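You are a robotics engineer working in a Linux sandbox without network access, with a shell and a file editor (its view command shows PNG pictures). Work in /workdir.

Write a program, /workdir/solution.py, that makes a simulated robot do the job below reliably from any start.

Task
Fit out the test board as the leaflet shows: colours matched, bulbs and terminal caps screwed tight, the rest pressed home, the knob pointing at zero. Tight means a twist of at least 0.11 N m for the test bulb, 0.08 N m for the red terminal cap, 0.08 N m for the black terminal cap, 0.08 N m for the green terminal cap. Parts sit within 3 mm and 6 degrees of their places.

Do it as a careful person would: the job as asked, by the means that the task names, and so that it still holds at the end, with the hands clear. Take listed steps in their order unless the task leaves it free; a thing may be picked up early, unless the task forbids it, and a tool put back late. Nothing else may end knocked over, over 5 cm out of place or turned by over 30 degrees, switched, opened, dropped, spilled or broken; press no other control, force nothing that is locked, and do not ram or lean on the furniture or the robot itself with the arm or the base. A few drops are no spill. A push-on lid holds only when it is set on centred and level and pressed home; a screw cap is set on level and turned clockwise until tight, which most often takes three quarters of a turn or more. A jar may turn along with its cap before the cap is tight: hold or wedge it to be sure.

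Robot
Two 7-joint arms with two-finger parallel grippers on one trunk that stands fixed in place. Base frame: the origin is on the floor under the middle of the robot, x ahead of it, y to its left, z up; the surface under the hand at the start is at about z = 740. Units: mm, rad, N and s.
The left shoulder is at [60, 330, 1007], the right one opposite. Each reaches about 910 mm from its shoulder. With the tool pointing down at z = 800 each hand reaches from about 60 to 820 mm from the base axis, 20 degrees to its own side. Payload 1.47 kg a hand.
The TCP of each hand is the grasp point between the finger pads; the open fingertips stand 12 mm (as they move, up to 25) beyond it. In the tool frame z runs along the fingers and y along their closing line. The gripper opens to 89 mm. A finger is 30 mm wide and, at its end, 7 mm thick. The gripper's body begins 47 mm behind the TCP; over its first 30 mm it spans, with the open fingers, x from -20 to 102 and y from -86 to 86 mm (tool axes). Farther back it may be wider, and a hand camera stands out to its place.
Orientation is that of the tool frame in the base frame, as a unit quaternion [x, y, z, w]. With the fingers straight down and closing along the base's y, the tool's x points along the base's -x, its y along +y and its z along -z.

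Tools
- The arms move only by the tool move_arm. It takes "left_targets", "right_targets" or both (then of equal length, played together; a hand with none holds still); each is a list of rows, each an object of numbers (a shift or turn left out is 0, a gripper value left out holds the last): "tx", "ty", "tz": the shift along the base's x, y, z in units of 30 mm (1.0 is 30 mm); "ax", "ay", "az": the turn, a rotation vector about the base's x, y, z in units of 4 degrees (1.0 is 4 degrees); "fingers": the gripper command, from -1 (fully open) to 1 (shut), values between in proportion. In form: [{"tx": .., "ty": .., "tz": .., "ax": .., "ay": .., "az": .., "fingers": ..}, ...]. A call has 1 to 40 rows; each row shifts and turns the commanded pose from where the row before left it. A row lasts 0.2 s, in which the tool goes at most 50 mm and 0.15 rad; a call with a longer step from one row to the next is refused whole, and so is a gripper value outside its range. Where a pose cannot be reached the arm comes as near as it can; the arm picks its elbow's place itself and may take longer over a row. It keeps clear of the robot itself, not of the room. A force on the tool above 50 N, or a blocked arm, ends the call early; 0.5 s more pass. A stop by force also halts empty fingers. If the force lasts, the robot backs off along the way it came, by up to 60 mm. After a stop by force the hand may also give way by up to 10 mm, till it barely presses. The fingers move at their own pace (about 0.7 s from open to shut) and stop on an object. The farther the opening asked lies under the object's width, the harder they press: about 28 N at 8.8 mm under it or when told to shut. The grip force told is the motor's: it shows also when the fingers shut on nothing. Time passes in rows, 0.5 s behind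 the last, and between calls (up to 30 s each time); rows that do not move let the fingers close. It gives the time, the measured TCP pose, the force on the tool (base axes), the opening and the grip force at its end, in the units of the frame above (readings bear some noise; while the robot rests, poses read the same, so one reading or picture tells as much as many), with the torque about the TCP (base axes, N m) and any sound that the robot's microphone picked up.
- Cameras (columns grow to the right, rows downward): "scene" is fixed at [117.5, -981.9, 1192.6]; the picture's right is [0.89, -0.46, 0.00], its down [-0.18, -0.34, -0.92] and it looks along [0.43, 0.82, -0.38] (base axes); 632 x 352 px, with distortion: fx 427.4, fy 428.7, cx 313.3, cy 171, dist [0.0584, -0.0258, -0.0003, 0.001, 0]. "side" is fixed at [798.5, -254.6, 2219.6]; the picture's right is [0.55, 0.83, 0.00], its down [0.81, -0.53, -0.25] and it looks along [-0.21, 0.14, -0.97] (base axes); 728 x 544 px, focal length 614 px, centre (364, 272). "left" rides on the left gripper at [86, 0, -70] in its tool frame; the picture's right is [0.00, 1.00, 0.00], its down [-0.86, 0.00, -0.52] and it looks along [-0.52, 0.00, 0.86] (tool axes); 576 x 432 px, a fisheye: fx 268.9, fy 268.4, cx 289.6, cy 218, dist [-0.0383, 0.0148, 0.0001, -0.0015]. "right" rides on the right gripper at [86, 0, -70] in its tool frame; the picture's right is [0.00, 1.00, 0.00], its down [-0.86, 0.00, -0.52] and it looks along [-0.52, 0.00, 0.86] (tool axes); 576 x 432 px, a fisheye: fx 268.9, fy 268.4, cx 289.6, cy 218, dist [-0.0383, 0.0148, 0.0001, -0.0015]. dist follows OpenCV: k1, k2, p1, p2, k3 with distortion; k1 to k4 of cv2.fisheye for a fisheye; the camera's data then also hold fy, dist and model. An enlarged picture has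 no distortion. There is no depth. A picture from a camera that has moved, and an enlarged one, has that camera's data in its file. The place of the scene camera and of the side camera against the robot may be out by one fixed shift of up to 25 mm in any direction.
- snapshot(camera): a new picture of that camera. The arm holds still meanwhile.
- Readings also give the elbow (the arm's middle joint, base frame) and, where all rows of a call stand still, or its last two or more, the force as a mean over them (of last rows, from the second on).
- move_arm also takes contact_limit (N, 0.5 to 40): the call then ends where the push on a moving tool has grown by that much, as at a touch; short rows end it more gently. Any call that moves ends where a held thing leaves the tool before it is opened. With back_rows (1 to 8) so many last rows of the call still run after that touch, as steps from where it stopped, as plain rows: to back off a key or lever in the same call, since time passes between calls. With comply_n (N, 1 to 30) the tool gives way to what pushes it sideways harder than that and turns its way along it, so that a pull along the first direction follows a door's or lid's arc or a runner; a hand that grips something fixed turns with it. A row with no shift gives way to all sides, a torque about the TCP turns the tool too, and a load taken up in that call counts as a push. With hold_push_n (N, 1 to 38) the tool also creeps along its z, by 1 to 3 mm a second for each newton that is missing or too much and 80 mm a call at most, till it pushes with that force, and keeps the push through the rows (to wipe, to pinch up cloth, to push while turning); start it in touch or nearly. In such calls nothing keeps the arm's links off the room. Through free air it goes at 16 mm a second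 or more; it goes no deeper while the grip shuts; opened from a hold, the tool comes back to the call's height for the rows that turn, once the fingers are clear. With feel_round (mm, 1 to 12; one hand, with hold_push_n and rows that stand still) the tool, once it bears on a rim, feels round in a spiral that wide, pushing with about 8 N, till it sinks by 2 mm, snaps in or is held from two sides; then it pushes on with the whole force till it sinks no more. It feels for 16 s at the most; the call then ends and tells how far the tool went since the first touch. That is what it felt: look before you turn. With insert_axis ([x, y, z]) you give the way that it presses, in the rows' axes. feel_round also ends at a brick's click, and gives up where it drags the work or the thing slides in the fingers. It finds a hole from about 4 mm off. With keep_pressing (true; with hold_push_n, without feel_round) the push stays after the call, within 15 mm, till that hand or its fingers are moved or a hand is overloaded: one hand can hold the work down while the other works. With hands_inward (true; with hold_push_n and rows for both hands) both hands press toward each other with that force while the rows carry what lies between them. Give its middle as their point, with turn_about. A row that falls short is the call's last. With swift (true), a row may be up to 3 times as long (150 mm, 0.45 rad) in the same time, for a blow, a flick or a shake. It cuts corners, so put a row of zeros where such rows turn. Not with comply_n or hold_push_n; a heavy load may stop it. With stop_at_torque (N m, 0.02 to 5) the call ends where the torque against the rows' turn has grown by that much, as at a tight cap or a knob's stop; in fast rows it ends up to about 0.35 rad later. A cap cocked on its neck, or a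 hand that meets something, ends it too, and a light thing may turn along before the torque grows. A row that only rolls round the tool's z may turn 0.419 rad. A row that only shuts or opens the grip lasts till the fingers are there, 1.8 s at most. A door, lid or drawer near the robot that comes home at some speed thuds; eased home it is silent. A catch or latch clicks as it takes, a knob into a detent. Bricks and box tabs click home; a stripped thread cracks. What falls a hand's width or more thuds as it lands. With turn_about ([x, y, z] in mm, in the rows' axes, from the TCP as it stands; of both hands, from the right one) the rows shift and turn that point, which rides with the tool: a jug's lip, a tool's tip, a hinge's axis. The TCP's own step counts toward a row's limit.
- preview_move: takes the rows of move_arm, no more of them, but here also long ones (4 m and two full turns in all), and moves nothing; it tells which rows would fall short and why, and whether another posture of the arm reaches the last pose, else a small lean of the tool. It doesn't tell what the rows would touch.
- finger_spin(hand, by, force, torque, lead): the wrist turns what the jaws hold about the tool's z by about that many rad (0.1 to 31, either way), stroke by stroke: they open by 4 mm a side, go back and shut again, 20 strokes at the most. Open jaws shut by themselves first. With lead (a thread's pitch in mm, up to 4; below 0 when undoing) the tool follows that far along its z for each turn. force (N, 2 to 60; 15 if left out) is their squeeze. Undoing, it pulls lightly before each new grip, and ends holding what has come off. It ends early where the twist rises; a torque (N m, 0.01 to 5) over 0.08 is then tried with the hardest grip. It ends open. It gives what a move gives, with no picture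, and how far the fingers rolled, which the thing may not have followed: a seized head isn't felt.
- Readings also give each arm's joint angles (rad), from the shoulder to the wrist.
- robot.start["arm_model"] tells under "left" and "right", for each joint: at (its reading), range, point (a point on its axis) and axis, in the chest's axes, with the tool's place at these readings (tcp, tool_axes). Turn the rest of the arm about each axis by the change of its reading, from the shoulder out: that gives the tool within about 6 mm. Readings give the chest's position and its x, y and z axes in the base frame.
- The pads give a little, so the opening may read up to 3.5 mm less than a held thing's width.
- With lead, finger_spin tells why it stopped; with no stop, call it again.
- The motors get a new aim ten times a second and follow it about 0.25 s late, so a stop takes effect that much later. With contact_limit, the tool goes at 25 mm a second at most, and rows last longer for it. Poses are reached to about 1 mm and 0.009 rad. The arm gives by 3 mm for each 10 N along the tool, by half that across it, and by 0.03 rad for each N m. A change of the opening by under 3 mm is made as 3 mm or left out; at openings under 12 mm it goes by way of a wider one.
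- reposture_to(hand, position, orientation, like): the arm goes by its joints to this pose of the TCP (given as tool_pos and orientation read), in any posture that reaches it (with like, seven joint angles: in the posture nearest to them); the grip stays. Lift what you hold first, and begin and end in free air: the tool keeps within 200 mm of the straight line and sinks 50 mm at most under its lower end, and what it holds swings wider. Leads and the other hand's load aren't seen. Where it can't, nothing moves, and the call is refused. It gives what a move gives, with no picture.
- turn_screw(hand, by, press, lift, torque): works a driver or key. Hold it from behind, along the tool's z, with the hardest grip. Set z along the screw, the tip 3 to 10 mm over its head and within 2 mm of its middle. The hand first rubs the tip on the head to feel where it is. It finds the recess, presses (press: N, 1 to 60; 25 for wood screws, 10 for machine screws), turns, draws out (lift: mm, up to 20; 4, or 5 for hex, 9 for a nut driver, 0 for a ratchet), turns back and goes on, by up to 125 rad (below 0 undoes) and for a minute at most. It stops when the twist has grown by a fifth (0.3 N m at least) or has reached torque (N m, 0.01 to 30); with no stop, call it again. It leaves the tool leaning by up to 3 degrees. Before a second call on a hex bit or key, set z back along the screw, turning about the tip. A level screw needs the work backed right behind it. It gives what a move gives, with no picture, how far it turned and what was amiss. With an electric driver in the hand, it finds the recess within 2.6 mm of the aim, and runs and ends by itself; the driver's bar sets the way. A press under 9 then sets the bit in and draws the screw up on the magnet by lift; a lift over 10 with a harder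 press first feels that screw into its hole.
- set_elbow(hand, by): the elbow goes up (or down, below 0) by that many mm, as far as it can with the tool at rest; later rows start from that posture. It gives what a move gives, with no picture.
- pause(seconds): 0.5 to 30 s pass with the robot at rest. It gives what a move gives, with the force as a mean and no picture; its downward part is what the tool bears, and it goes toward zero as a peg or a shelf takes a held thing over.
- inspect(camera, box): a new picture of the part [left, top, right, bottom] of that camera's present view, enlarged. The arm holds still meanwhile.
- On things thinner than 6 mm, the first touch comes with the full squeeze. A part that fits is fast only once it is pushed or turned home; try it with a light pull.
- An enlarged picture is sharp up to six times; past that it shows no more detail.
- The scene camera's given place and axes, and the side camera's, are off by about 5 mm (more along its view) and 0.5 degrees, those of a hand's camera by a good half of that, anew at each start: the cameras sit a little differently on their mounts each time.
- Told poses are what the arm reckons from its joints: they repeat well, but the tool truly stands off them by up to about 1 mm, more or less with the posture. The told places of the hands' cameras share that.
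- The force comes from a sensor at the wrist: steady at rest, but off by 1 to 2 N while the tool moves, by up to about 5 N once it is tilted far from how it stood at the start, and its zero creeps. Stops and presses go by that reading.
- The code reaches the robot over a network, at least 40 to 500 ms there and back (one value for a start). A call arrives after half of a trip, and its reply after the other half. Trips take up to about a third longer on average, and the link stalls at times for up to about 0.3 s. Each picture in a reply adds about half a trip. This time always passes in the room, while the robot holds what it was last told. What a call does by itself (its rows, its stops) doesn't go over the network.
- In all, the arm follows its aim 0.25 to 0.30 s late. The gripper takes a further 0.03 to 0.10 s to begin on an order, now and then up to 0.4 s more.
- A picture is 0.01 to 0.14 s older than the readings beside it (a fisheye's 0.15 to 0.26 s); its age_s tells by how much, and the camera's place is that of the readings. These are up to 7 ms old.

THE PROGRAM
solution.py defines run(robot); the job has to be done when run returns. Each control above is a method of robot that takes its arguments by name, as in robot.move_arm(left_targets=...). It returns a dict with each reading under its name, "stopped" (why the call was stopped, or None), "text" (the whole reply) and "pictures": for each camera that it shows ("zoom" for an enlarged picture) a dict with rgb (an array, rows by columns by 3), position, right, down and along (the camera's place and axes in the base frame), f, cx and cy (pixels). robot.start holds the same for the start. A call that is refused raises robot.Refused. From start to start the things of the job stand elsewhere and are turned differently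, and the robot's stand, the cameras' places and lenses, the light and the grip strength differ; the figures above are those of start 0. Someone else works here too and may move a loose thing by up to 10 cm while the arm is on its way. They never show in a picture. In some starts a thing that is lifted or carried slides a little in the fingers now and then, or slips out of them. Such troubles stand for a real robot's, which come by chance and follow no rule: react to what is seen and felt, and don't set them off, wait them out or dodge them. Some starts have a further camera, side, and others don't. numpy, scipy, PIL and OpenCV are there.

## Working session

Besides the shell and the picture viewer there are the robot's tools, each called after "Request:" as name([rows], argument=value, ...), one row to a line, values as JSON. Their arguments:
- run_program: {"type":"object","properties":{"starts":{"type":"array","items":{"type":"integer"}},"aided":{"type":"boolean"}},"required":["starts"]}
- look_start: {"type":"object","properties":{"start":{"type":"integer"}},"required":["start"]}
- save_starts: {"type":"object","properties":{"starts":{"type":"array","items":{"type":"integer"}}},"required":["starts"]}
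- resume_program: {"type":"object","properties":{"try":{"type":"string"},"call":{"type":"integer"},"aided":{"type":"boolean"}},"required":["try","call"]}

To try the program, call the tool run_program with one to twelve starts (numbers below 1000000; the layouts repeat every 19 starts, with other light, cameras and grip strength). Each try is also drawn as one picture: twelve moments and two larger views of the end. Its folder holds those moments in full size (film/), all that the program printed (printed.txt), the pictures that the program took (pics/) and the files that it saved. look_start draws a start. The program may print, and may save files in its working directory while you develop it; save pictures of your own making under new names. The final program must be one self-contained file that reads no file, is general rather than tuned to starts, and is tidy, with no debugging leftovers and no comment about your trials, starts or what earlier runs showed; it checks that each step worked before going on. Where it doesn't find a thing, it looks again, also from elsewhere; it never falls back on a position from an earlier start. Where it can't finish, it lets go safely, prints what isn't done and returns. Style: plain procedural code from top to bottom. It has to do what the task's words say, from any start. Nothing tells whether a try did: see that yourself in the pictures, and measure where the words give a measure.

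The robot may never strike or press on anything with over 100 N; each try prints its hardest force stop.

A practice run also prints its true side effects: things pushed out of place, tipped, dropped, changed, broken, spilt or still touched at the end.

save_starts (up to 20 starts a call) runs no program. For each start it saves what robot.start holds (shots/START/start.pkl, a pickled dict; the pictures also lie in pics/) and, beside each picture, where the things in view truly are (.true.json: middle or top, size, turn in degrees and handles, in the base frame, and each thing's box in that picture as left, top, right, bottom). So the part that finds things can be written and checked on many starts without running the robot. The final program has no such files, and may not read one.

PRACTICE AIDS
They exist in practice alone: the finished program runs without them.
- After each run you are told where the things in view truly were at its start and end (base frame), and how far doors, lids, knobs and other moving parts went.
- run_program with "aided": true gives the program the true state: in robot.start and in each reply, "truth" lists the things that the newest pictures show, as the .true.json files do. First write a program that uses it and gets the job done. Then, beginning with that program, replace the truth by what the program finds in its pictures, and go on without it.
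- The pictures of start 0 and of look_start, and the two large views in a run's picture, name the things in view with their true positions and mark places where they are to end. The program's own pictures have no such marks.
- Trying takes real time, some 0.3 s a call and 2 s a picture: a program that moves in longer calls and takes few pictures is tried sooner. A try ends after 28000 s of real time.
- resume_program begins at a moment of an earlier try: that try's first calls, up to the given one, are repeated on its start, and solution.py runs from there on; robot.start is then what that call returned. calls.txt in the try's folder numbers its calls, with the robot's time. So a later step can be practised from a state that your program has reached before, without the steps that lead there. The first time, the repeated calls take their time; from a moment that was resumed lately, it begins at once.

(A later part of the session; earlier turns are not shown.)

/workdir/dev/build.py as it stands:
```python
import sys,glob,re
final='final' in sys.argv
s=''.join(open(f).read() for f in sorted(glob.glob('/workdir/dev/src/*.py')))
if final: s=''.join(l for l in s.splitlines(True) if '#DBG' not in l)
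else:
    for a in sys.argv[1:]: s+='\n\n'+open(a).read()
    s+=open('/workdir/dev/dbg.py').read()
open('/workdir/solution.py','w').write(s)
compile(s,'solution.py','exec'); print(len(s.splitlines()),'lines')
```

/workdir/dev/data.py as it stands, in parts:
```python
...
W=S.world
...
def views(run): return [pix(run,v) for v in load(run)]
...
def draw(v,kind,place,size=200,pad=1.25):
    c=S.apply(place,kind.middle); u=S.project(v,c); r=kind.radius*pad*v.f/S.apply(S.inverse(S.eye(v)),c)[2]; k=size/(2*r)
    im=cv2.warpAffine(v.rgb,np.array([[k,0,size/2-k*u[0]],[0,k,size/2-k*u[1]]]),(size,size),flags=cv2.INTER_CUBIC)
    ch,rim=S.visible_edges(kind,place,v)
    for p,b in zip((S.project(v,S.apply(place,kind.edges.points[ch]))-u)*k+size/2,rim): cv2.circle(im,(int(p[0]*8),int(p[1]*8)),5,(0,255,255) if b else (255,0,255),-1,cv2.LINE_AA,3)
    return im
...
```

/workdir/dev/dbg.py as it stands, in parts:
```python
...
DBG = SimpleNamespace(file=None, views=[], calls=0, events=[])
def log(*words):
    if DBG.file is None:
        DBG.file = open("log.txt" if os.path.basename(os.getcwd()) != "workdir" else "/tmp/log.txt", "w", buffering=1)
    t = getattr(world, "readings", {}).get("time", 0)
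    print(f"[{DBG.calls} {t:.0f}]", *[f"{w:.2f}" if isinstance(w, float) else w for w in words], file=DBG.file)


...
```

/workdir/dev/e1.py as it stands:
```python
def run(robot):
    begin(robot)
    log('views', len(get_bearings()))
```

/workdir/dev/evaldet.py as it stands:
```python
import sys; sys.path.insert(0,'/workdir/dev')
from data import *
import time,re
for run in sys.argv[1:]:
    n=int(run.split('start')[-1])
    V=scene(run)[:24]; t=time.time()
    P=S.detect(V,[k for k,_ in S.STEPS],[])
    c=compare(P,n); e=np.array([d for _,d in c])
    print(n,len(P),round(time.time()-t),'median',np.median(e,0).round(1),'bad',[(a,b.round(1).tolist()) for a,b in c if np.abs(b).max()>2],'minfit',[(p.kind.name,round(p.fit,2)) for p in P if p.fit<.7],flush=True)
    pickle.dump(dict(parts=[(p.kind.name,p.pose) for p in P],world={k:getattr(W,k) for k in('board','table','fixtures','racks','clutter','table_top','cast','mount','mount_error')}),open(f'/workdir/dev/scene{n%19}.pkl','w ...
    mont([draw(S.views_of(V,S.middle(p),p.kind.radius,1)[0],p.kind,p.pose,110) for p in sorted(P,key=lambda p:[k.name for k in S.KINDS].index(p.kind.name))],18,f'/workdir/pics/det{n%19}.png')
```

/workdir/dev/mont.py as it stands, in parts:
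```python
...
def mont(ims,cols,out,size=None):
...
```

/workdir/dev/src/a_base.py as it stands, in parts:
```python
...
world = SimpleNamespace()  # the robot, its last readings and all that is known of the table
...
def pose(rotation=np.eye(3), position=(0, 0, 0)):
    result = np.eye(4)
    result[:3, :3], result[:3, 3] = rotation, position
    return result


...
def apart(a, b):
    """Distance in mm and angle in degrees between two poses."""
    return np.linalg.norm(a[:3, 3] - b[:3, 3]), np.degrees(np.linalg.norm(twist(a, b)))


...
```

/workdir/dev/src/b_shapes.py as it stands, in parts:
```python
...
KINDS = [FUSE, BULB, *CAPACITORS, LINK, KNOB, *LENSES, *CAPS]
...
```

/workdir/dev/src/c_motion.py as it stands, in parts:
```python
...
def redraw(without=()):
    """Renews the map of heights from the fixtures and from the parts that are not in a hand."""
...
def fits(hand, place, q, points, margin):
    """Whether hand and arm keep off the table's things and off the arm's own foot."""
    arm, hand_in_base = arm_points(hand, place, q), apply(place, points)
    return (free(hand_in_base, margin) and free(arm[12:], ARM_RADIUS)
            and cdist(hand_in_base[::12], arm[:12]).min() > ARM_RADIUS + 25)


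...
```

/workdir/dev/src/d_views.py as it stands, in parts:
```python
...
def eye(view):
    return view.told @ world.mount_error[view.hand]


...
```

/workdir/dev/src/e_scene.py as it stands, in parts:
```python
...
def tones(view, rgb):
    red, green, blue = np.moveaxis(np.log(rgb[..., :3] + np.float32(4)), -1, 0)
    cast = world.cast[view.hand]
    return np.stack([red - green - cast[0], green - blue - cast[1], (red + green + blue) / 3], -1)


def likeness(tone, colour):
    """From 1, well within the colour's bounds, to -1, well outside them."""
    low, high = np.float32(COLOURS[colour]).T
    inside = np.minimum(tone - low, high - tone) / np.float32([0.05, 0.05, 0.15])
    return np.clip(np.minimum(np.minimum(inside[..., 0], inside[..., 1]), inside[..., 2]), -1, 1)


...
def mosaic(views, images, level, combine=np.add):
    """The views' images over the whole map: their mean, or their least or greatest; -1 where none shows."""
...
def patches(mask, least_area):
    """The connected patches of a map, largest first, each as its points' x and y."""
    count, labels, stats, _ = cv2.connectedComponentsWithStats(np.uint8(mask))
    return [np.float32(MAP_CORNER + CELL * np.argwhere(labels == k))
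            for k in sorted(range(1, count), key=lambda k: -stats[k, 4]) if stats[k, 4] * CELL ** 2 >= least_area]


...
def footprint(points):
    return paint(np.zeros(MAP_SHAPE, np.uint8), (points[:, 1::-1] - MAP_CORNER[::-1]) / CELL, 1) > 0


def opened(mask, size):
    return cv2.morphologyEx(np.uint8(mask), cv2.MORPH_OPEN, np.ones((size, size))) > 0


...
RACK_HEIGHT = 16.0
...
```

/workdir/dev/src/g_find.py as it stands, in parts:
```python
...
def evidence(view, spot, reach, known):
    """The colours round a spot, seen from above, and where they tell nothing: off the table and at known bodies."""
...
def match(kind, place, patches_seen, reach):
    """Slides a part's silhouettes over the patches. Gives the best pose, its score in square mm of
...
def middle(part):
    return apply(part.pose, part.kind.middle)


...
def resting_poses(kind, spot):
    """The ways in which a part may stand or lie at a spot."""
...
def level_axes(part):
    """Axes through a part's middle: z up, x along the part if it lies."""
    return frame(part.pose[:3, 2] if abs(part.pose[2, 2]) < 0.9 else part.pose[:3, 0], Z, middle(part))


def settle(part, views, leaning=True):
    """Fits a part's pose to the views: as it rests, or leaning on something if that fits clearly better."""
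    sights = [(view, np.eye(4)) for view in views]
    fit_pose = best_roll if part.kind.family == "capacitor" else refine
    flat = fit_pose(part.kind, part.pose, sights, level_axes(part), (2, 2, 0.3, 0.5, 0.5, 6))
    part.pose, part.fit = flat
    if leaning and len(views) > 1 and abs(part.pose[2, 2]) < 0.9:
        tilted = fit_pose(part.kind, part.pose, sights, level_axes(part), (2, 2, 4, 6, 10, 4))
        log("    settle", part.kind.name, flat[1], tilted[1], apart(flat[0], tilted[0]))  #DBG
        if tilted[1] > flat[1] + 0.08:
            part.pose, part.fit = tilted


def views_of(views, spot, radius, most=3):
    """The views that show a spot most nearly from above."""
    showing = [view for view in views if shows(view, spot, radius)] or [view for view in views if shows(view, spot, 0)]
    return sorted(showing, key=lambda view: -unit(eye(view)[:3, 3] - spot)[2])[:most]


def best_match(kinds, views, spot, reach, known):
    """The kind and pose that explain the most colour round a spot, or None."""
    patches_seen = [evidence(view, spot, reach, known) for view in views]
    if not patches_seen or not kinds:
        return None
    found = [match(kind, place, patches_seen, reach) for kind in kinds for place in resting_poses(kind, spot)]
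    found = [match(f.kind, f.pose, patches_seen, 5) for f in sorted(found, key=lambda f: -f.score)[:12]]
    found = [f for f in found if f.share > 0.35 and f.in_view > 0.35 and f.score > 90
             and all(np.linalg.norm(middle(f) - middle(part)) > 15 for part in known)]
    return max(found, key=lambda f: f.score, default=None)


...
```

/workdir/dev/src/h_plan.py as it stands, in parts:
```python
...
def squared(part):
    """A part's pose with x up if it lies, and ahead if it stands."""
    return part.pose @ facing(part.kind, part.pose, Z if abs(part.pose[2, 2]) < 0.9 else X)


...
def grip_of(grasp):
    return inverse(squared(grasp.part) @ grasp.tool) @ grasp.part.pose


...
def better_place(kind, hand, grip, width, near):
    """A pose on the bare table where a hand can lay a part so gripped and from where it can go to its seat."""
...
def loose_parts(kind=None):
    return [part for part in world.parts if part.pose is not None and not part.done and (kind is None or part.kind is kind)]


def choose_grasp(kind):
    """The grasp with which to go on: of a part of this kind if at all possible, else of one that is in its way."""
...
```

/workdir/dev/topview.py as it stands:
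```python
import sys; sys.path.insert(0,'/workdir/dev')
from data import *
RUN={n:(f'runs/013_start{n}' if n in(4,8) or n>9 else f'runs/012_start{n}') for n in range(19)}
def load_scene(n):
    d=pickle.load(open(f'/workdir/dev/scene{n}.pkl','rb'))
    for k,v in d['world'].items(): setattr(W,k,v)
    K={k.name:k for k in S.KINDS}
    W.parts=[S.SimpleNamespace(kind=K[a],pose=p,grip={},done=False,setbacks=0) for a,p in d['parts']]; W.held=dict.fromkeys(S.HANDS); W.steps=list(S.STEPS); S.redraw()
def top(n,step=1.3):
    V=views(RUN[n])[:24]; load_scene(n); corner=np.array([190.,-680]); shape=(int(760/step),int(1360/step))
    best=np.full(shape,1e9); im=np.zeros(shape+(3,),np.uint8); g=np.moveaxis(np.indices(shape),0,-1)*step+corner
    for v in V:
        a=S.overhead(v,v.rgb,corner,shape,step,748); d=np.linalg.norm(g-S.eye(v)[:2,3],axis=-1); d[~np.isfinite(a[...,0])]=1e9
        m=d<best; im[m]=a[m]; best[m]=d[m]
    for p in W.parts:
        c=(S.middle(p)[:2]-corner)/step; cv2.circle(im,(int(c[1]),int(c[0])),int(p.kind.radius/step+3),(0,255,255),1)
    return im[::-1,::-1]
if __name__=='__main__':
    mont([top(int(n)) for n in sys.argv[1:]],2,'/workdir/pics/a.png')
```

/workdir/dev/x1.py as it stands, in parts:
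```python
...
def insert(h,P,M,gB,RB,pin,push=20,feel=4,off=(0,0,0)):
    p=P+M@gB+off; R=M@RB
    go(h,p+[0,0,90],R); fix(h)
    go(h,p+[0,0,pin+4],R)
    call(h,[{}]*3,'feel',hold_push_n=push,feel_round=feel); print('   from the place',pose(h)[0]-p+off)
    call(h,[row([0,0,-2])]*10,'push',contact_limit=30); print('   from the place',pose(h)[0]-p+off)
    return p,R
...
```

```bash
cd /workdir && export OMP_NUM_THREADS=1 && python3 - <<'E'
s=open('dev/src/g_find.py').read()
a=s.index('def settle('); b=s.index('def views_of(')
s=s[:a]+'''def settle(part, views, spread=(2, 2, 0.3, 0.5, 0.5, 6)):
    """A part's pose fitted to the views, and how well it fits."""
    fit_pose = best_roll if part.kind.family == "capacitor" else refine
    return fit_pose(part.kind, part.pose, [(view, np.eye(4)) for view in views], level_axes(part), spread)


def check_leaning(part, views):
    """Takes a lying part as leaning on something if that fits the views clearly better."""
    if len(views) > 1 and abs(part.pose[2, 2]) < 0.9:
        place, fit = settle(part, views, (2, 2, 4, 6, 10, 4))
        log("    leaning", part.kind.name, part.fit, fit, apart(part.pose, place))  #DBG
        if fit > part.fit + 0.08:
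            part.pose, part.fit = place, fit


'''+s[b:]
a=s.index('def best_match(')
s=s[:a]+'''def explanations(kinds, views, spot, reach, known):
    """What the largest thing round a spot may be, as kinds with poses, the likeliest first."""
    patches_seen, found = [evidence(view, spot, reach, known) for view in views_of(views, spot, 30)], []
    for kind in kinds if patches_seen else ():
        rough = sorted((match(kind, place, patches_seen, reach) for place in resting_poses(kind, spot)), key=lambda f: -f.score)
        found += [match(kind, f.pose, patches_seen, 5) for f in rough[:16]]
    found = sorted((f for f in found if f.share > 0.35 and f.in_view > 0.35 and f.score > 90
                    and all(np.linalg.norm(middle(f) - middle(part)) > 15 for part in known)), key=lambda f: -f.score)
    distinct = []
    for f in found:
        if (f.score > 0.65 * found[0].score and np.linalg.norm((middle(f) - middle(found[0]))[:2]) < found[0].kind.radius
                and not any(f.kind is g.kind and f.pose[:3, 2] @ g.pose[:3, 2] > 0.85 for g in distinct)):
            distinct.append(f)
    for f in distinct[:5]:
        f.pose, f.fit = settle(f, views_of(views, middle(f), f.kind.radius))
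        f.merit = f.fit * np.sqrt(f.score / found[0].score)
        log("    maybe", f.kind.name, middle(f), "axis", f.pose[:3, 2], "score", float(f.score), float(f.share), float(f.in_view), "fit", f.fit, "merit", float(f.merit))  #DBG
    return sorted(distinct[:5], key=lambda f: -f.merit)


def spots_of(views, colour):
    """Where the views show a colour on the open table: spots, each with how far the colour reaches round it."""
    open_table = footprint(world.table_top) & (world.fixtures < world.table + RACK_HEIGHT + 1)
    images = [likeness(tones(view, view.rgb), colour) for view in views]
    mask = np.any([mosaic(views, images, world.table + level) > 0.2 for level in (10, 30, 55)], axis=0)
    for patch in patches(opened(~opened(~mask, 3) & open_table, 4), 90):
        tiles = np.maximum(np.ceil(np.ptp(patch, axis=0) / 80), 1)
        tile_of = np.minimum((patch - patch.min(0)) // (np.ptp(patch, axis=0) / tiles + 0.01), tiles - 1) @ [100, 1]
        for points in (patch[tile_of == tile] for tile in np.unique(tile_of)):
            yield np.r_[(points.min(0) + points.max(0)) / 2, world.table + 12], np.ptp(points, axis=0).max() / 2 + 4


def detect(views, kinds, known):
    """The parts of these kinds, each kind as often as it is listed, that the views show besides the known ones."""
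    things, chosen = [], []
    for colour in sorted({kind.colour for kind in kinds}):
        alike = [kind for kind in KINDS if kind.colour == colour and any(kind is k for k in kinds)]
        for spot, reach in spots_of(views, colour):
            for _ in range(3):
                thing = explanations(alike, views, spot, reach, known + [thing[0] for thing in things])
                for part in thing[:1]:
                    check_leaning(part, views_of(views, middle(part), part.kind.radius))
                if not thing or thing[0].fit < 0.45:
                    break
                things.append(thing)
    ranked = sorted(((part.fit * part.share * part.merit / thing[0].merit, number, part)
                     for number, thing in enumerate(things) for part in thing if part.fit > 0.45), key=lambda r: -r[0])
    for _, number, part in ranked:
        if things[number] and sum(p.kind is part.kind for p in chosen) < sum(k is part.kind for k in kinds):
            things[number] = None
            chosen.append(SimpleNamespace(kind=part.kind, pose=part.pose, fit=part.fit, grip={}, done=False, setbacks=0))
            log("  found", part.kind.name, middle(part), "axis", part.pose[:3, 2], "share", float(part.share), "fit", part.fit)  #DBG
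    return chosen
'''
open('dev/src/g_find.py','w').write(s)
E
python3 dev/build.py dev/e1.py && python3 dev/evaldet.py runs/012_start3 && grep -E "maybe|found" /tmp/log.txt | cut -c1-170
```

```text
1463 lines
3 18 24 median [ 0.3 -0.2  0. ] bad [] minfit []
[0 0]     maybe black capacitor [460.85 410.29 752.27] axis [-0.12  0.99 -0.  ] score 911.52 0.63 1.00 fit 1.07 merit 1.07
[0 0]     maybe black capacitor [459.76 419.22 752.16] axis [ 0.12 -0.99  0.  ] score 885.46 0.61 1.00 fit 0.84 merit 0.83
[0 0]     maybe link [465.56 415.05 745.7 ] axis [-1.    0.04  0.  ] score 655.67 0.71 1.00 fit 0.26 merit 0.22
[0 0]     maybe link [453.43 415.25 745.68] axis [1.   0.01 0.  ] score 655.15 0.70 1.00 fit 0.26 merit 0.22
[0 0]     maybe knob [463.12 413.23 749.14] axis [ 0. -0.  1.] score 601.18 0.57 1.00 fit 0.26 merit 0.21
[0 0]     maybe knob [ 504.31 -447.19  749.1 ] axis [-0.  0.  1.] score 670.61 0.64 1.00 fit 0.99 merit 0.99
[0 0]     maybe link [ 507.24 -449.52  745.78] axis [-0.86  0.51 -0.  ] score 599.64 0.66 1.00 fit 0.29 merit 0.27
[0 0]     maybe link [ 501.3  -445.81  745.78] axis [ 0.89 -0.46  0.  ] score 582.64 0.65 1.00 fit 0.32 merit 0.30
[0 0]     maybe link [ 504.11 -445.67  745.75] axis [-0.01 -1.    0.  ] score 579.20 0.66 1.00 fit 0.28 merit 0.26
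[0 0]     maybe link [ 502.55 -449.91  745.69] axis [ 0.21  0.98 -0.  ] score 578.87 0.64 1.00 fit 0.29 merit 0.27
[0 0]     maybe link [578.73 338.87 745.66] axis [ 0.37 -0.93 -0.  ] score 631.11 0.73 1.00 fit 0.81 merit 0.81
[0 0]     maybe link [583.58 327.72 745.7 ] axis [-0.36  0.93 -0.  ] score 557.81 0.65 1.00 fit 0.57 merit 0.54
[0 0]     maybe link [585.74 338.15 745.68] axis [-0.72 -0.7   0.  ] score 436.27 0.52 1.00 fit 0.24 merit 0.20
[0 0]     maybe link [587.59 330.41 745.65] axis [-0.8   0.61  0.  ] score 433.03 0.51 1.00 fit 0.26 merit 0.21
[0 0]     maybe link [577.91 336.69 745.71] axis [ 0.85 -0.53  0.  ] score 431.23 0.51 1.00 fit 0.27 merit 0.22
[0 0]     maybe link [746.05 178.66 745.71] axis [ 0.46 -0.89 -0.  ] score 607.64 0.71 1.00 fit 0.93 merit 0.93
[0 0]     maybe link [751.57 168.18 745.58] axis [-0.49  0.87  0.  ] score 508.24 0.58 1.00 fit 0.62 merit 0.57
[0 0]     maybe link [333.74 145.48 745.66] axis [ 0.89  0.45 -0.  ] score 601.79 0.66 1.00 fit 0.85 merit 0.85
[0 0]     maybe link [344.31 150.82 745.63] axis [-0.89 -0.46  0.  ] score 504.47 0.56 1.00 fit 0.56 merit 0.51
[0 0]     maybe black terminal cap [337.56 149.25 748.7 ] axis [-0.  0.  1.] score 413.01 0.95 1.00 fit 0.34 merit 0.28
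[0 0]     maybe link [335.45 150.98 745.65] axis [ 0.3  -0.95 -0.  ] score 397.78 0.44 1.00 fit 0.32 merit 0.26
[0 0]     maybe link [337.9  143.13 745.67] axis [0.24 0.97 0.  ] score 396.60 0.44 1.00 fit 0.26 merit 0.21
[0 0]     maybe link [371.32 384.6  745.62] axis [ 0.93  0.36 -0.  ] score 565.97 0.63 1.00 fit 0.86 merit 0.86
[0 0]     maybe link [382.54 388.7  745.62] axis [-0.94 -0.35 -0.  ] score 483.61 0.54 1.00 fit 0.60 merit 0.56
[0 0]     maybe black terminal cap [375.78 389.97 748.59] axis [0. 0. 1.] score 420.24 0.98 1.00 fit 0.38 merit 0.33
[0 0]     maybe link [375.5  380.72 745.66] axis [-0.  1.  0.] score 401.92 0.45 1.00 fit 0.25 merit 0.21
[0 0]     maybe link [372.45 389.15 745.68] axis [ 0.28 -0.96  0.  ] score 397.80 0.44 1.00 fit 0.37 merit 0.31
[0 0]     maybe black terminal cap [ 568.11 -325.86  748.82] axis [ 0. -0.  1.] score 195.71 0.51 1.00 fit 1.03 merit 1.03
[0 0]     maybe blue capacitor [463.32 106.61 754.69] axis [ 1.    0.02 -0.  ] score 1253.39 0.63 1.00 fit 1.27 merit 1.27
[0 0]     maybe blue capacitor [472.33 106.7  754.63] axis [-1.   -0.02 -0.  ] score 1224.88 0.62 1.00 fit 1.04 merit 1.03
[0 0]     maybe green lens [ 335.85 -582.27  747.85] axis [-0.   -0.01  1.  ] score 284.93 0.97 1.00 fit 1.04 merit 1.04
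[0 0]     maybe green terminal cap [ 336.39 -582.73  748.69] axis [-0.  0.  1.] score 274.37 0.66 1.00 fit 1.19 merit 1.16
[0 0]     maybe green lens [ 376.68 -333.5   748.25] axis [-0. -0.  1.] score 232.56 0.76 1.00 fit 1.65 merit 1.65
[0 0]     maybe orange lens [ 380.27 -371.83  748.32] axis [0. 0. 1.] score 223.89 0.73 1.00 fit 1.53 merit 1.53
[0 0]     maybe red capacitor [320.58 256.38 756.07] axis [ 0.89  0.45 -0.  ] score 1690.03 0.80 0.95 fit 1.25 merit 1.25
[0 0]     maybe red capacitor [328.74 260.42 755.99] axis [-0.89 -0.45  0.  ] score 1675.48 0.78 0.96 fit 1.09 merit 1.08
[0 0]     maybe red terminal cap [ 347.62 -285.23  749.04] axis [ 0. -0.  1.] score 356.21 0.84 1.00 fit 1.23 merit 1.23
[0 0]     maybe bulb [729.5  315.56 759.37] axis [ 0.96 -0.19  0.19] score 2302.50 0.82 1.00 fit 0.88 merit 0.88
[0 0]     maybe bulb [745.41 312.48 759.25] axis [-0.94  0.28  0.19] score 1613.95 0.61 0.98 fit 0.28 merit 0.24
[0 0]     maybe bulb [730.41 306.21 759.33] axis [0.86 0.46 0.19] score 1577.69 0.56 1.00 fit 0.54 merit 0.45
[0 0]     maybe bulb [609.86 185.02 782.03] axis [0. 0. 1.] score 2072.66 0.91 0.96 fit 1.44 merit 1.44
[0 0]     maybe fuse [ 593.47 -575.11  751.81] axis [ 0.04 -0.95 -0.31] score 1208.13 0.69 1.00 fit 0.85 merit 0.85
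[0 0]     maybe fuse [ 595.19 -584.66  751.81] axis [-0.04  0.95 -0.31] score 891.71 0.53 1.00 fit 0.16 merit 0.14
[0 0]     maybe fuse [ 427.77 -464.    751.83] axis [-0.5   0.81 -0.31] score 1311.40 0.77 1.00 fit 0.87 merit 0.87
[0 0]     maybe yellow capacitor [326.89  49.58 753.59] axis [-0.8  0.6  0. ] score 1240.11 0.74 0.98 fit 1.23 merit 1.23
[0 0]     maybe yellow capacitor [319.5   54.94 753.73] axis [ 0.8 -0.6  0. ] score 1219.82 0.76 0.96 fit 1.04 merit 1.03
[0 0]   found bulb [609.86 185.02 782.03] axis [0. 0. 1.] share 0.91 fit 1.44
[0 0]   found green lens [ 376.68 -333.5   748.25] axis [-0. -0.  1.] share 0.76 fit 1.65
[0 0]   found orange lens [ 380.27 -371.83  748.32] axis [0. 0. 1.] share 0.73 fit 1.53
[0 0]   found red terminal cap [ 347.62 -285.23  749.04] axis [ 0. -0.  1.] share 0.84 fit 1.23
[0 0]   found red capacitor [320.58 256.38 756.07] axis [ 0.89  0.45 -0.  ] share 0.80 fit 1.25
[0 0]   found yellow capacitor [326.89  49.58 753.59] axis [-0.8  0.6  0. ] share 0.74 fit 1.23
[0 0]   found blue capacitor [463.32 106.61 754.69] axis [ 1.    0.02 -0.  ] share 0.63 fit 1.27
[0 0]   found green terminal cap [ 336.39 -582.73  748.69] axis [-0.  0.  1.] share 0.66 fit 1.19
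[0 0]   found bulb [729.5  315.56 759.37] axis [ 0.96 -0.19  0.19] share 0.82 fit 0.88
[0 0]   found black capacitor [460.85 410.29 752.27] axis [-0.12  0.99 -0.  ] share 0.63 fit 1.07
[0 0]   found fuse [ 427.77 -464.    751.83] axis [-0.5   0.81 -0.31] share 0.77 fit 0.87
[0 0]   found link [746.05 178.66 745.71] axis [ 0.46 -0.89 -0.  ] share 0.71 fit 0.93
[0 0]   found knob [ 504.31 -447.19  749.1 ] axis [-0.  0.  1.] share 0.64 fit 0.99
[0 0]   found link [578.73 338.87 745.66] axis [ 0.37 -0.93 -0.  ] share 0.73 fit 0.81
[0 0]   found fuse [ 593.47 -575.11  751.81] axis [ 0.04 -0.95 -0.31] share 0.69 fit 0.85
[0 0]   found link [333.74 145.48 745.66] axis [ 0.89  0.45 -0.  ] share 0.66 fit 0.85
[0 0]   found link [371.32 384.6  745.62] axis [ 0.93  0.36 -0.  ] share 0.63 fit 0.86
[0 0]   found black terminal cap [ 568.11 -325.86  748.82] axis [ 0. -0.  1.] share 0.51 fit 1.03
```

```bash
cd /workdir && export OMP_NUM_THREADS=1 && cp solution.py /tmp/sol_a.py && cat > /tmp/ev.sh <<'E'
cd /workdir; export OMP_NUM_THREADS=1
python3 dev/evaldet.py runs/012_start{0,1,2,5,6,7,9} runs/013_start{4,8} > /tmp/ev1.txt 2>&1 &
python3 dev/evaldet.py runs/013_start{10,11,12,13,14,15,16,17,18} > /tmp/ev2.txt 2>&1
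wait
E
bash /tmp/ev.sh; cat /tmp/ev1.txt /tmp/ev2.txt
```

```text
0 18 29 median [-0.2  0.7  0.3] bad [('blue capacitor', [-0.7, 0.8, 2.3])] minfit []
1 18 25 median [0.3 0.  0.4] bad [] minfit []
2 18 30 median [-0.1 -0.   0.3] bad [('bulb', [3.4, -8.4, 1.3]), ('link', [-4.2, -10.4, 0.0])] minfit [('link', 0.61), ('bulb', 0.53)]
5 18 25 median [-0.1 -0.2 -0.2] bad [] minfit []
6 18 25 median [-0.5 -0.8  0.2] bad [] minfit [('link', 0.63)]
7 18 26 median [0.8 0.9 0.1] bad [('bulb', [-1.0, 2.5, 0.4])] minfit []
9 18 24 median [-0.1  0.6  0.6] bad [] minfit []
4 18 24 median [-0.  -0.2 -0.3] bad [('fuse', [0.8, -0.4, -2.4])] minfit [('fuse', 0.68)]
8 18 26 median [-1.1  0.   0. ] bad [] minfit []
10 18 28 median [-0.2 -0.6  0.3] bad [('link', [-9.2, -8.3, 0.1])] minfit [('link', 0.57)]
11 18 26 median [ 1.2 -0.1 -0.5] bad [('orange lens', [2.1, -0.5, -0.5])] minfit []
12 18 25 median [-0.  -0.1 -0.1] bad [] minfit []
13 18 26 median [-0.   0.1  0.1] bad [] minfit []
14 18 25 median [0.3 0.2 0.1] bad [('black capacitor', [-3.2, 6.0, -2.1])] minfit [('black capacitor', 0.69)]
15 18 25 median [ 0.  -0.2  0.1] bad [] minfit []
16 18 26 median [-0.4  0.2  0. ] bad [] minfit []
17 18 26 median [-0.1 -0.3  0.3] bad [('fuse', [-0.6, 0.5, 2.3])] minfit []
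18 18 25 median [ 0.3 -0.1  0.2] bad [] minfit []
```

```bash
cd /workdir && export OMP_NUM_THREADS=1 && cat > /tmp/t.py <<'E'
import sys; sys.path.insert(0,'/workdir/dev')
from topview import *
ims=[]
for n,names in ((2,('bulb','link')),(10,('link',)),(6,('link',))):
    V=views(RUN[n])[:24]; load_scene(n)
    for p in W.parts:
        if p.kind.name in names:
            vs=S.views_of(V,S.middle(p),p.kind.radius)
            _,fit=S.settle(p,vs)
            if fit<0.7:
                print(n,p.kind.name,S.middle(p),fit,len(vs))
                ims+=[draw(v,p.kind,p.pose,200,1.6) for v in vs]+[np.zeros((200,200,3),np.uint8)]*(3-len(vs))
mont(ims,6,'pics/a.png')
E
python3 /tmp/t.py
```

```text
2 link [290.75 337.57 746.04] 0.6069601544119438 3
2 bulb [677.4  172.61 760.29] 0.5288164079132819 3
10 link [253.78  26.73 746.12] 0.577532252399725 2
6 link [242.27 -94.67 745.83] 0.6270205232556613 3
```

View /workdir/pics/a.png

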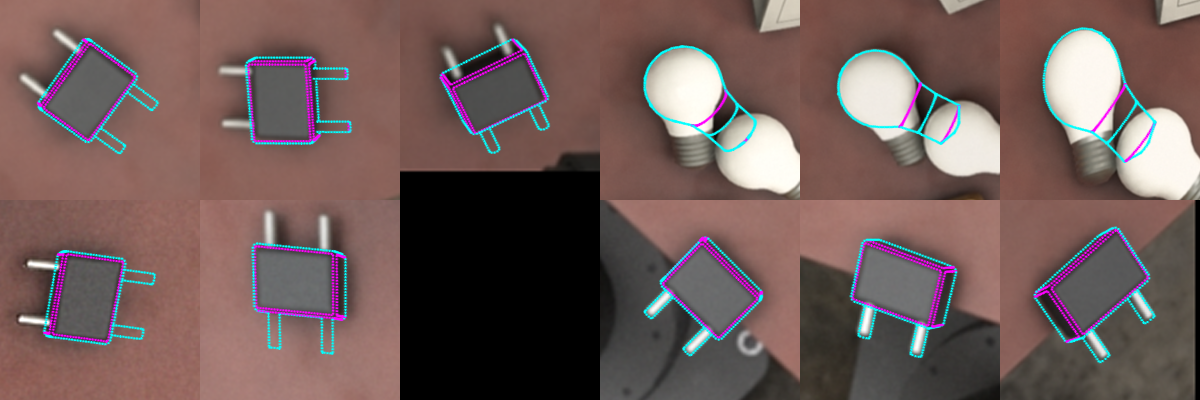

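```bash
cd /workdir && export OMP_NUM_THREADS=1 && python3 dev/evaldet.py runs/012_start2 && grep -E "maybe (link|bulb)" /tmp/log.txt | cut -c1-170
```

```text
2 18 27 median [-0.1 -0.   0.3] bad [('bulb', [3.4, -8.4, 1.3]), ('link', [-4.2, -10.4, 0.0])] minfit [('link', 0.61), ('bulb', 0.53)]
[0 0]     maybe link [ 292.3  -239.69  746.12] axis [-0.9   0.44 -0.  ] score 585.01 0.67 1.00 fit 0.86 merit 0.86
[0 0]     maybe link [ 281.75 -234.44  746.08] axis [ 0.89 -0.45 -0.  ] score 489.25 0.56 1.00 fit 0.59 merit 0.54
[0 0]     maybe link [ 287.05 -243.7   746.09] axis [ 0.  1. -0.] score 402.47 0.47 1.00 fit 0.27 merit 0.22
[0 0]     maybe link [ 291.27 -235.62  746.1 ] axis [-0.89 -0.46 -0.  ] score 383.32 0.44 1.00 fit 0.27 merit 0.21
[0 0]     maybe link [290.75 337.57 746.04] axis [ 0.34  0.94 -0.  ] score 529.20 0.61 1.00 fit 0.61 merit 0.61
[0 0]     maybe link [297.28 344.83 746.06] axis [-0.89  0.46  0.  ] score 406.72 0.47 1.00 fit 0.39 merit 0.34
[0 0]     maybe link [285.32 338.9  746.09] axis [0.84 0.55 0.  ] score 406.46 0.48 1.00 fit 0.25 merit 0.22
[0 0]     maybe link [296.88 344.9  746.08] axis [-0.96 -0.27  0.  ] score 400.77 0.46 1.00 fit 0.26 merit 0.23
[0 0]     maybe link [291.24 347.13 746.08] axis [ 0.95 -0.31  0.  ] score 387.23 0.45 1.00 fit 0.41 merit 0.35
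[0 0]     maybe link [338.56  43.37 746.07] axis [-0.83  0.55 -0.  ] score 677.11 0.77 0.99 fit 0.31 merit 0.27
[0 0]     maybe link [332.53  47.26 746.15] axis [ 0.85 -0.52  0.  ] score 673.27 0.75 1.00 fit 0.29 merit 0.25
[0 0]     maybe link [ 382.54 -355.24  746.13] axis [-1.    0.01  0.  ] score 563.09 0.62 1.00 fit 0.38 merit 0.38
[0 0]     maybe link [ 371.03 -353.04  746.11] axis [ 0.97 -0.23  0.  ] score 537.28 0.59 1.00 fit 0.28 merit 0.27
[0 0]     maybe link [ 382.06 -359.32  746.11] axis [-0.51  0.86 -0.  ] score 535.35 0.59 1.00 fit 0.32 merit 0.30
[0 0]     maybe link [ 380.37 -352.24  746.11] axis [ 0.01 -1.    0.  ] score 535.05 0.59 1.00 fit 0.35 merit 0.34
[0 0]     maybe link [645.37 -42.01 746.1 ] axis [ 0.96  0.27 -0.  ] score 583.68 0.67 1.00 fit 0.88 merit 0.88
[0 0]     maybe link [656.87 -38.77 746.04] axis [-0.96 -0.26 -0.  ] score 473.02 0.54 1.00 fit 0.58 merit 0.52
[0 0]     maybe link [648.9  -49.48 746.05] axis [-0.14  0.99  0.  ] score 387.27 0.46 1.00 fit 0.34 merit 0.28
[0 0]     maybe link [646.83 -38.35 746.03] axis [ 0.24 -0.97 -0.  ] score 380.69 0.44 1.00 fit 0.41 merit 0.33
[0 0]     maybe link [669.36 353.63 746.01] axis [-0.87  0.5  -0.  ] score 618.58 0.71 1.00 fit 0.92 merit 0.92
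[0 0]     maybe link [659.2  359.5  746.02] axis [ 0.87 -0.5   0.  ] score 519.99 0.60 1.00 fit 0.60 merit 0.55
[0 0]     maybe link [668.2  358.51 746.1 ] axis [-0.34 -0.94  0.  ] score 405.31 0.47 1.00 fit 0.36 merit 0.29
[0 0]     maybe link [663.96 353.56 746.12] axis [-0.03  1.    0.  ] score 405.06 0.46 1.00 fit 0.27 merit 0.22
[0 0]     maybe link [670.87 360.28 746.09] axis [-0.86 -0.52 -0.  ] score 403.85 0.46 1.00 fit 0.25 merit 0.20
[0 0]     maybe bulb [634.38 134.34 759.86] axis [0.64 0.74 0.19] score 2341.11 0.87 1.00 fit 0.88 merit 0.88
[0 0]     maybe bulb [649.41 156.36 759.59] axis [-0.48 -0.85  0.19] score 2281.24 0.85 1.00 fit 0.44 merit 0.43
[0 0]     maybe bulb [639.63 159.12 759.8 ] axis [ 0.29 -0.94  0.19] score 1585.80 0.59 1.00 fit 0.44 merit 0.36
[0 0]     maybe bulb [656.75 148.3  759.77] axis [-0.95 -0.24  0.19] score 1570.62 0.58 1.00 fit 0.39 merit 0.32
[0 0]     maybe bulb [672.2  169.35 759.68] axis [0.7  0.69 0.19] score 1366.00 0.70 0.72 fit 0.22 merit 0.22
[0 0]     maybe bulb [670.66 167.79 759.7 ] axis [-0.97 -0.15  0.19] score 1068.07 0.58 0.67 fit 0.23 merit 0.20
```

```bash
cd /workdir && export OMP_NUM_THREADS=1 && python3 - <<'E'
s=open('dev/src/g_find.py').read()
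a=s.index('def explanations('); b=s.index('    distinct = []')
s=s[:a]+'''def matches(kinds, views, spot, reach, known):
    """Kinds and poses whose silhouettes match the colours round a spot, those that explain most first."""
    patches_seen, found = [evidence(view, spot, reach, known) for view in views_of(views, spot, 30)], []
    for kind in kinds if patches_seen else ():
        rough = sorted((match(kind, place, patches_seen, reach) for place in resting_poses(kind, spot)), key=lambda f: -f.score)
        found += [match(kind, f.pose, patches_seen, 5) for f in rough[:16]]
    return sorted((f for f in found if f.share > 0.35 and f.in_view > 0.35 and f.score > 90
                   and all(np.linalg.norm(middle(f) - middle(part)) > 15 for part in known)), key=lambda f: -f.score)


def explanations(kinds, views, spot, reach, known):
    """What the largest thing round a spot may be, as kinds with poses, the likeliest first."""
    found = matches(kinds, views, spot, reach, known)
    if found:
        found = matches(kinds, views, np.r_[middle(found[0])[:2], spot[2]], found[0].kind.radius, known)
'''+s[b:]
open('dev/src/g_find.py','w').write(s)
E
python3 dev/build.py dev/e1.py && sed -i 's/start{0,1,2,5,6,7,9}/start{2,0,1,3,5,6,7,9}/' /tmp/ev.sh && bash /tmp/ev.sh; cat /tmp/ev1.txt /tmp/ev2.txt
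```

```text
1470 lines
2 18 33 median [-0.1  0.   0.3] bad [] minfit []
0 18 32 median [-0.2  0.7  0.3] bad [('blue capacitor', [-0.7, 0.8, 2.3])] minfit []
1 18 26 median [0.3 0.  0.4] bad [] minfit []
3 18 27 median [ 0.3 -0.2  0. ] bad [] minfit []
5 18 28 median [-0.1 -0.2 -0.2] bad [] minfit []
6 18 27 median [-0.5 -0.8  0.2] bad [] minfit [('link', 0.63)]
7 18 28 median [0.8 0.9 0.1] bad [('bulb', [-1.0, 2.5, 0.4])] minfit []
9 18 25 median [-0.1  0.6  0.6] bad [] minfit []
4 18 25 median [-0.  -0.2 -0.3] bad [('fuse', [0.8, -0.4, -2.4])] minfit [('fuse', 0.68)]
8 18 26 median [-1.1  0.   0. ] bad [] minfit []
10 18 33 median [-0.1 -0.6  0.3] bad [] minfit []
11 18 29 median [ 1.2 -0.1 -0.5] bad [('orange lens', [2.1, -0.5, -0.5])] minfit []
12 18 27 median [-0.  -0.1 -0.1] bad [] minfit []
13 18 28 median [-0.   0.1  0.1] bad [] minfit []
14 18 28 median [0.3 0.2 0.1] bad [('black capacitor', [-3.2, 6.0, -2.1])] minfit [('black capacitor', 0.69)]
15 18 26 median [ 0.  -0.2  0.1] bad [] minfit []
16 18 28 median [-0.4  0.2  0. ] bad [] minfit []
17 18 28 median [-0.1 -0.3  0.3] bad [('fuse', [-0.6, 0.5, 2.3])] minfit []
18 18 27 median [ 0.3 -0.1  0.2] bad [] minfit []
```

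```bash
cd /workdir && export OMP_NUM_THREADS=1 && cat > dev/evalplan.py <<'E'
import sys; sys.path.insert(0,'/workdir/dev')
from topview import *
import time
def short(g): 
    T=S.squared(g.part)@g.tool
    return f"{g.part.kind.name.replace(' capacitor','C').replace(' terminal cap','T').replace(' lens','L')}:{g.hand[0]}{g.use[0]}{g.cost:.0f}/t{np.degrees(np.arccos(min(1,-T[2,2]))):.0f}/g{g.gap-g.width:.0f}"
for n in map(int,sys.argv[1:]):
    load_scene(n); out=[]; t=time.time()
    while W.steps:
        kind,seat=W.steps[0]; part=None
        for attempt in range(4):
            g=S.choose_grasp(kind)
            if g is None: out.append('NONE:'+kind.name+str([S.middle(p).round().tolist() for p in S.loose_parts(kind)])); break
            if g.use!='carry': part=g.part; out.append(short(g)); break
            S.redraw([g.part]); P=S.better_place(g.part.kind,g.hand,S.grip_of(g),g.width,S.middle(g.part))
            out.append('['+short(g)+f' {S.middle(g.part)[:2].round()}->{P[:2,3].round()}]'); g.part.pose=P
        part=part or S.loose_parts(kind)[0]
        part.pose=W.board@seat; part.done=True; W.steps.pop(0); S.redraw()
    print(n,round(time.time()-t),' '.join(out),flush=True)
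E
timeout 500 python3 dev/evalplan.py 0 4
```

```text
0 6 fuse:ls12/t18/g18 [fuse:rc8/t18/g18 [ 809. -401.]->[ 350. -220.]] fuse:ls12/t18/g18 bulb:ls13/t11/g12 bulb:ls39/t24/g7 blackC:ls25/t0/g5 yellowC:ls8/t0/g18 blueC:rs8/t1/g18 [redC:rc14/t12/g14 [533. 173.]->[362. 156.]] redC:rs7/t0/g18 link:ls9/t0/g18 link:rs9/t0/g18 link:ls10/t0/g18 link:ls14/t0/g12 knob:ra0/t0/g18 orangeL:ra0/t0/g18 greenL:ra0/t0/g18 redT:ra0/t0/g18 blackT:ra0/t0/g18 greenT:ra0/t0/g18
4 10 fuse:rs13/t18/g18 [fuse:rc10/t6/g12 [ 684. -298.]->[ 409. -191.]] fuse:ls12/t18/g18 [bulb:lc3/t7/g18 [739. 418.]->[ 388. -168.]] bulb:rs11/t11/g18 [bulb:lc11/t17/g18 [852. 343.]->[ 438. -218.]] bulb:rs10/t11/g18 [blackC:lc4/t0/g18 [527. 312.]->[397. 194.]] blackC:rs8/t0/g18 [yellowC:lc10/t0/g14 [668. 313.]->[ 406. -166.]] yellowC:rs8/t0/g18 [blueC:lc7/t12/g18 [715. 289.]->[ 417. -167.]] blueC:rs7/t0/g18 redC:ls15/t12/g18 link:rs10/t0/g18 link:ls9/t0/g18 link:ls9/t0/g18 link:ls9/t0/g18 knob:la0/t0/g18 orangeL:la0/t0/g18 greenL:ra0/t0/g18 redT:la0/t0/g18 blackT:ra0/t0/g18 greenT:ra0/t0/g18
```

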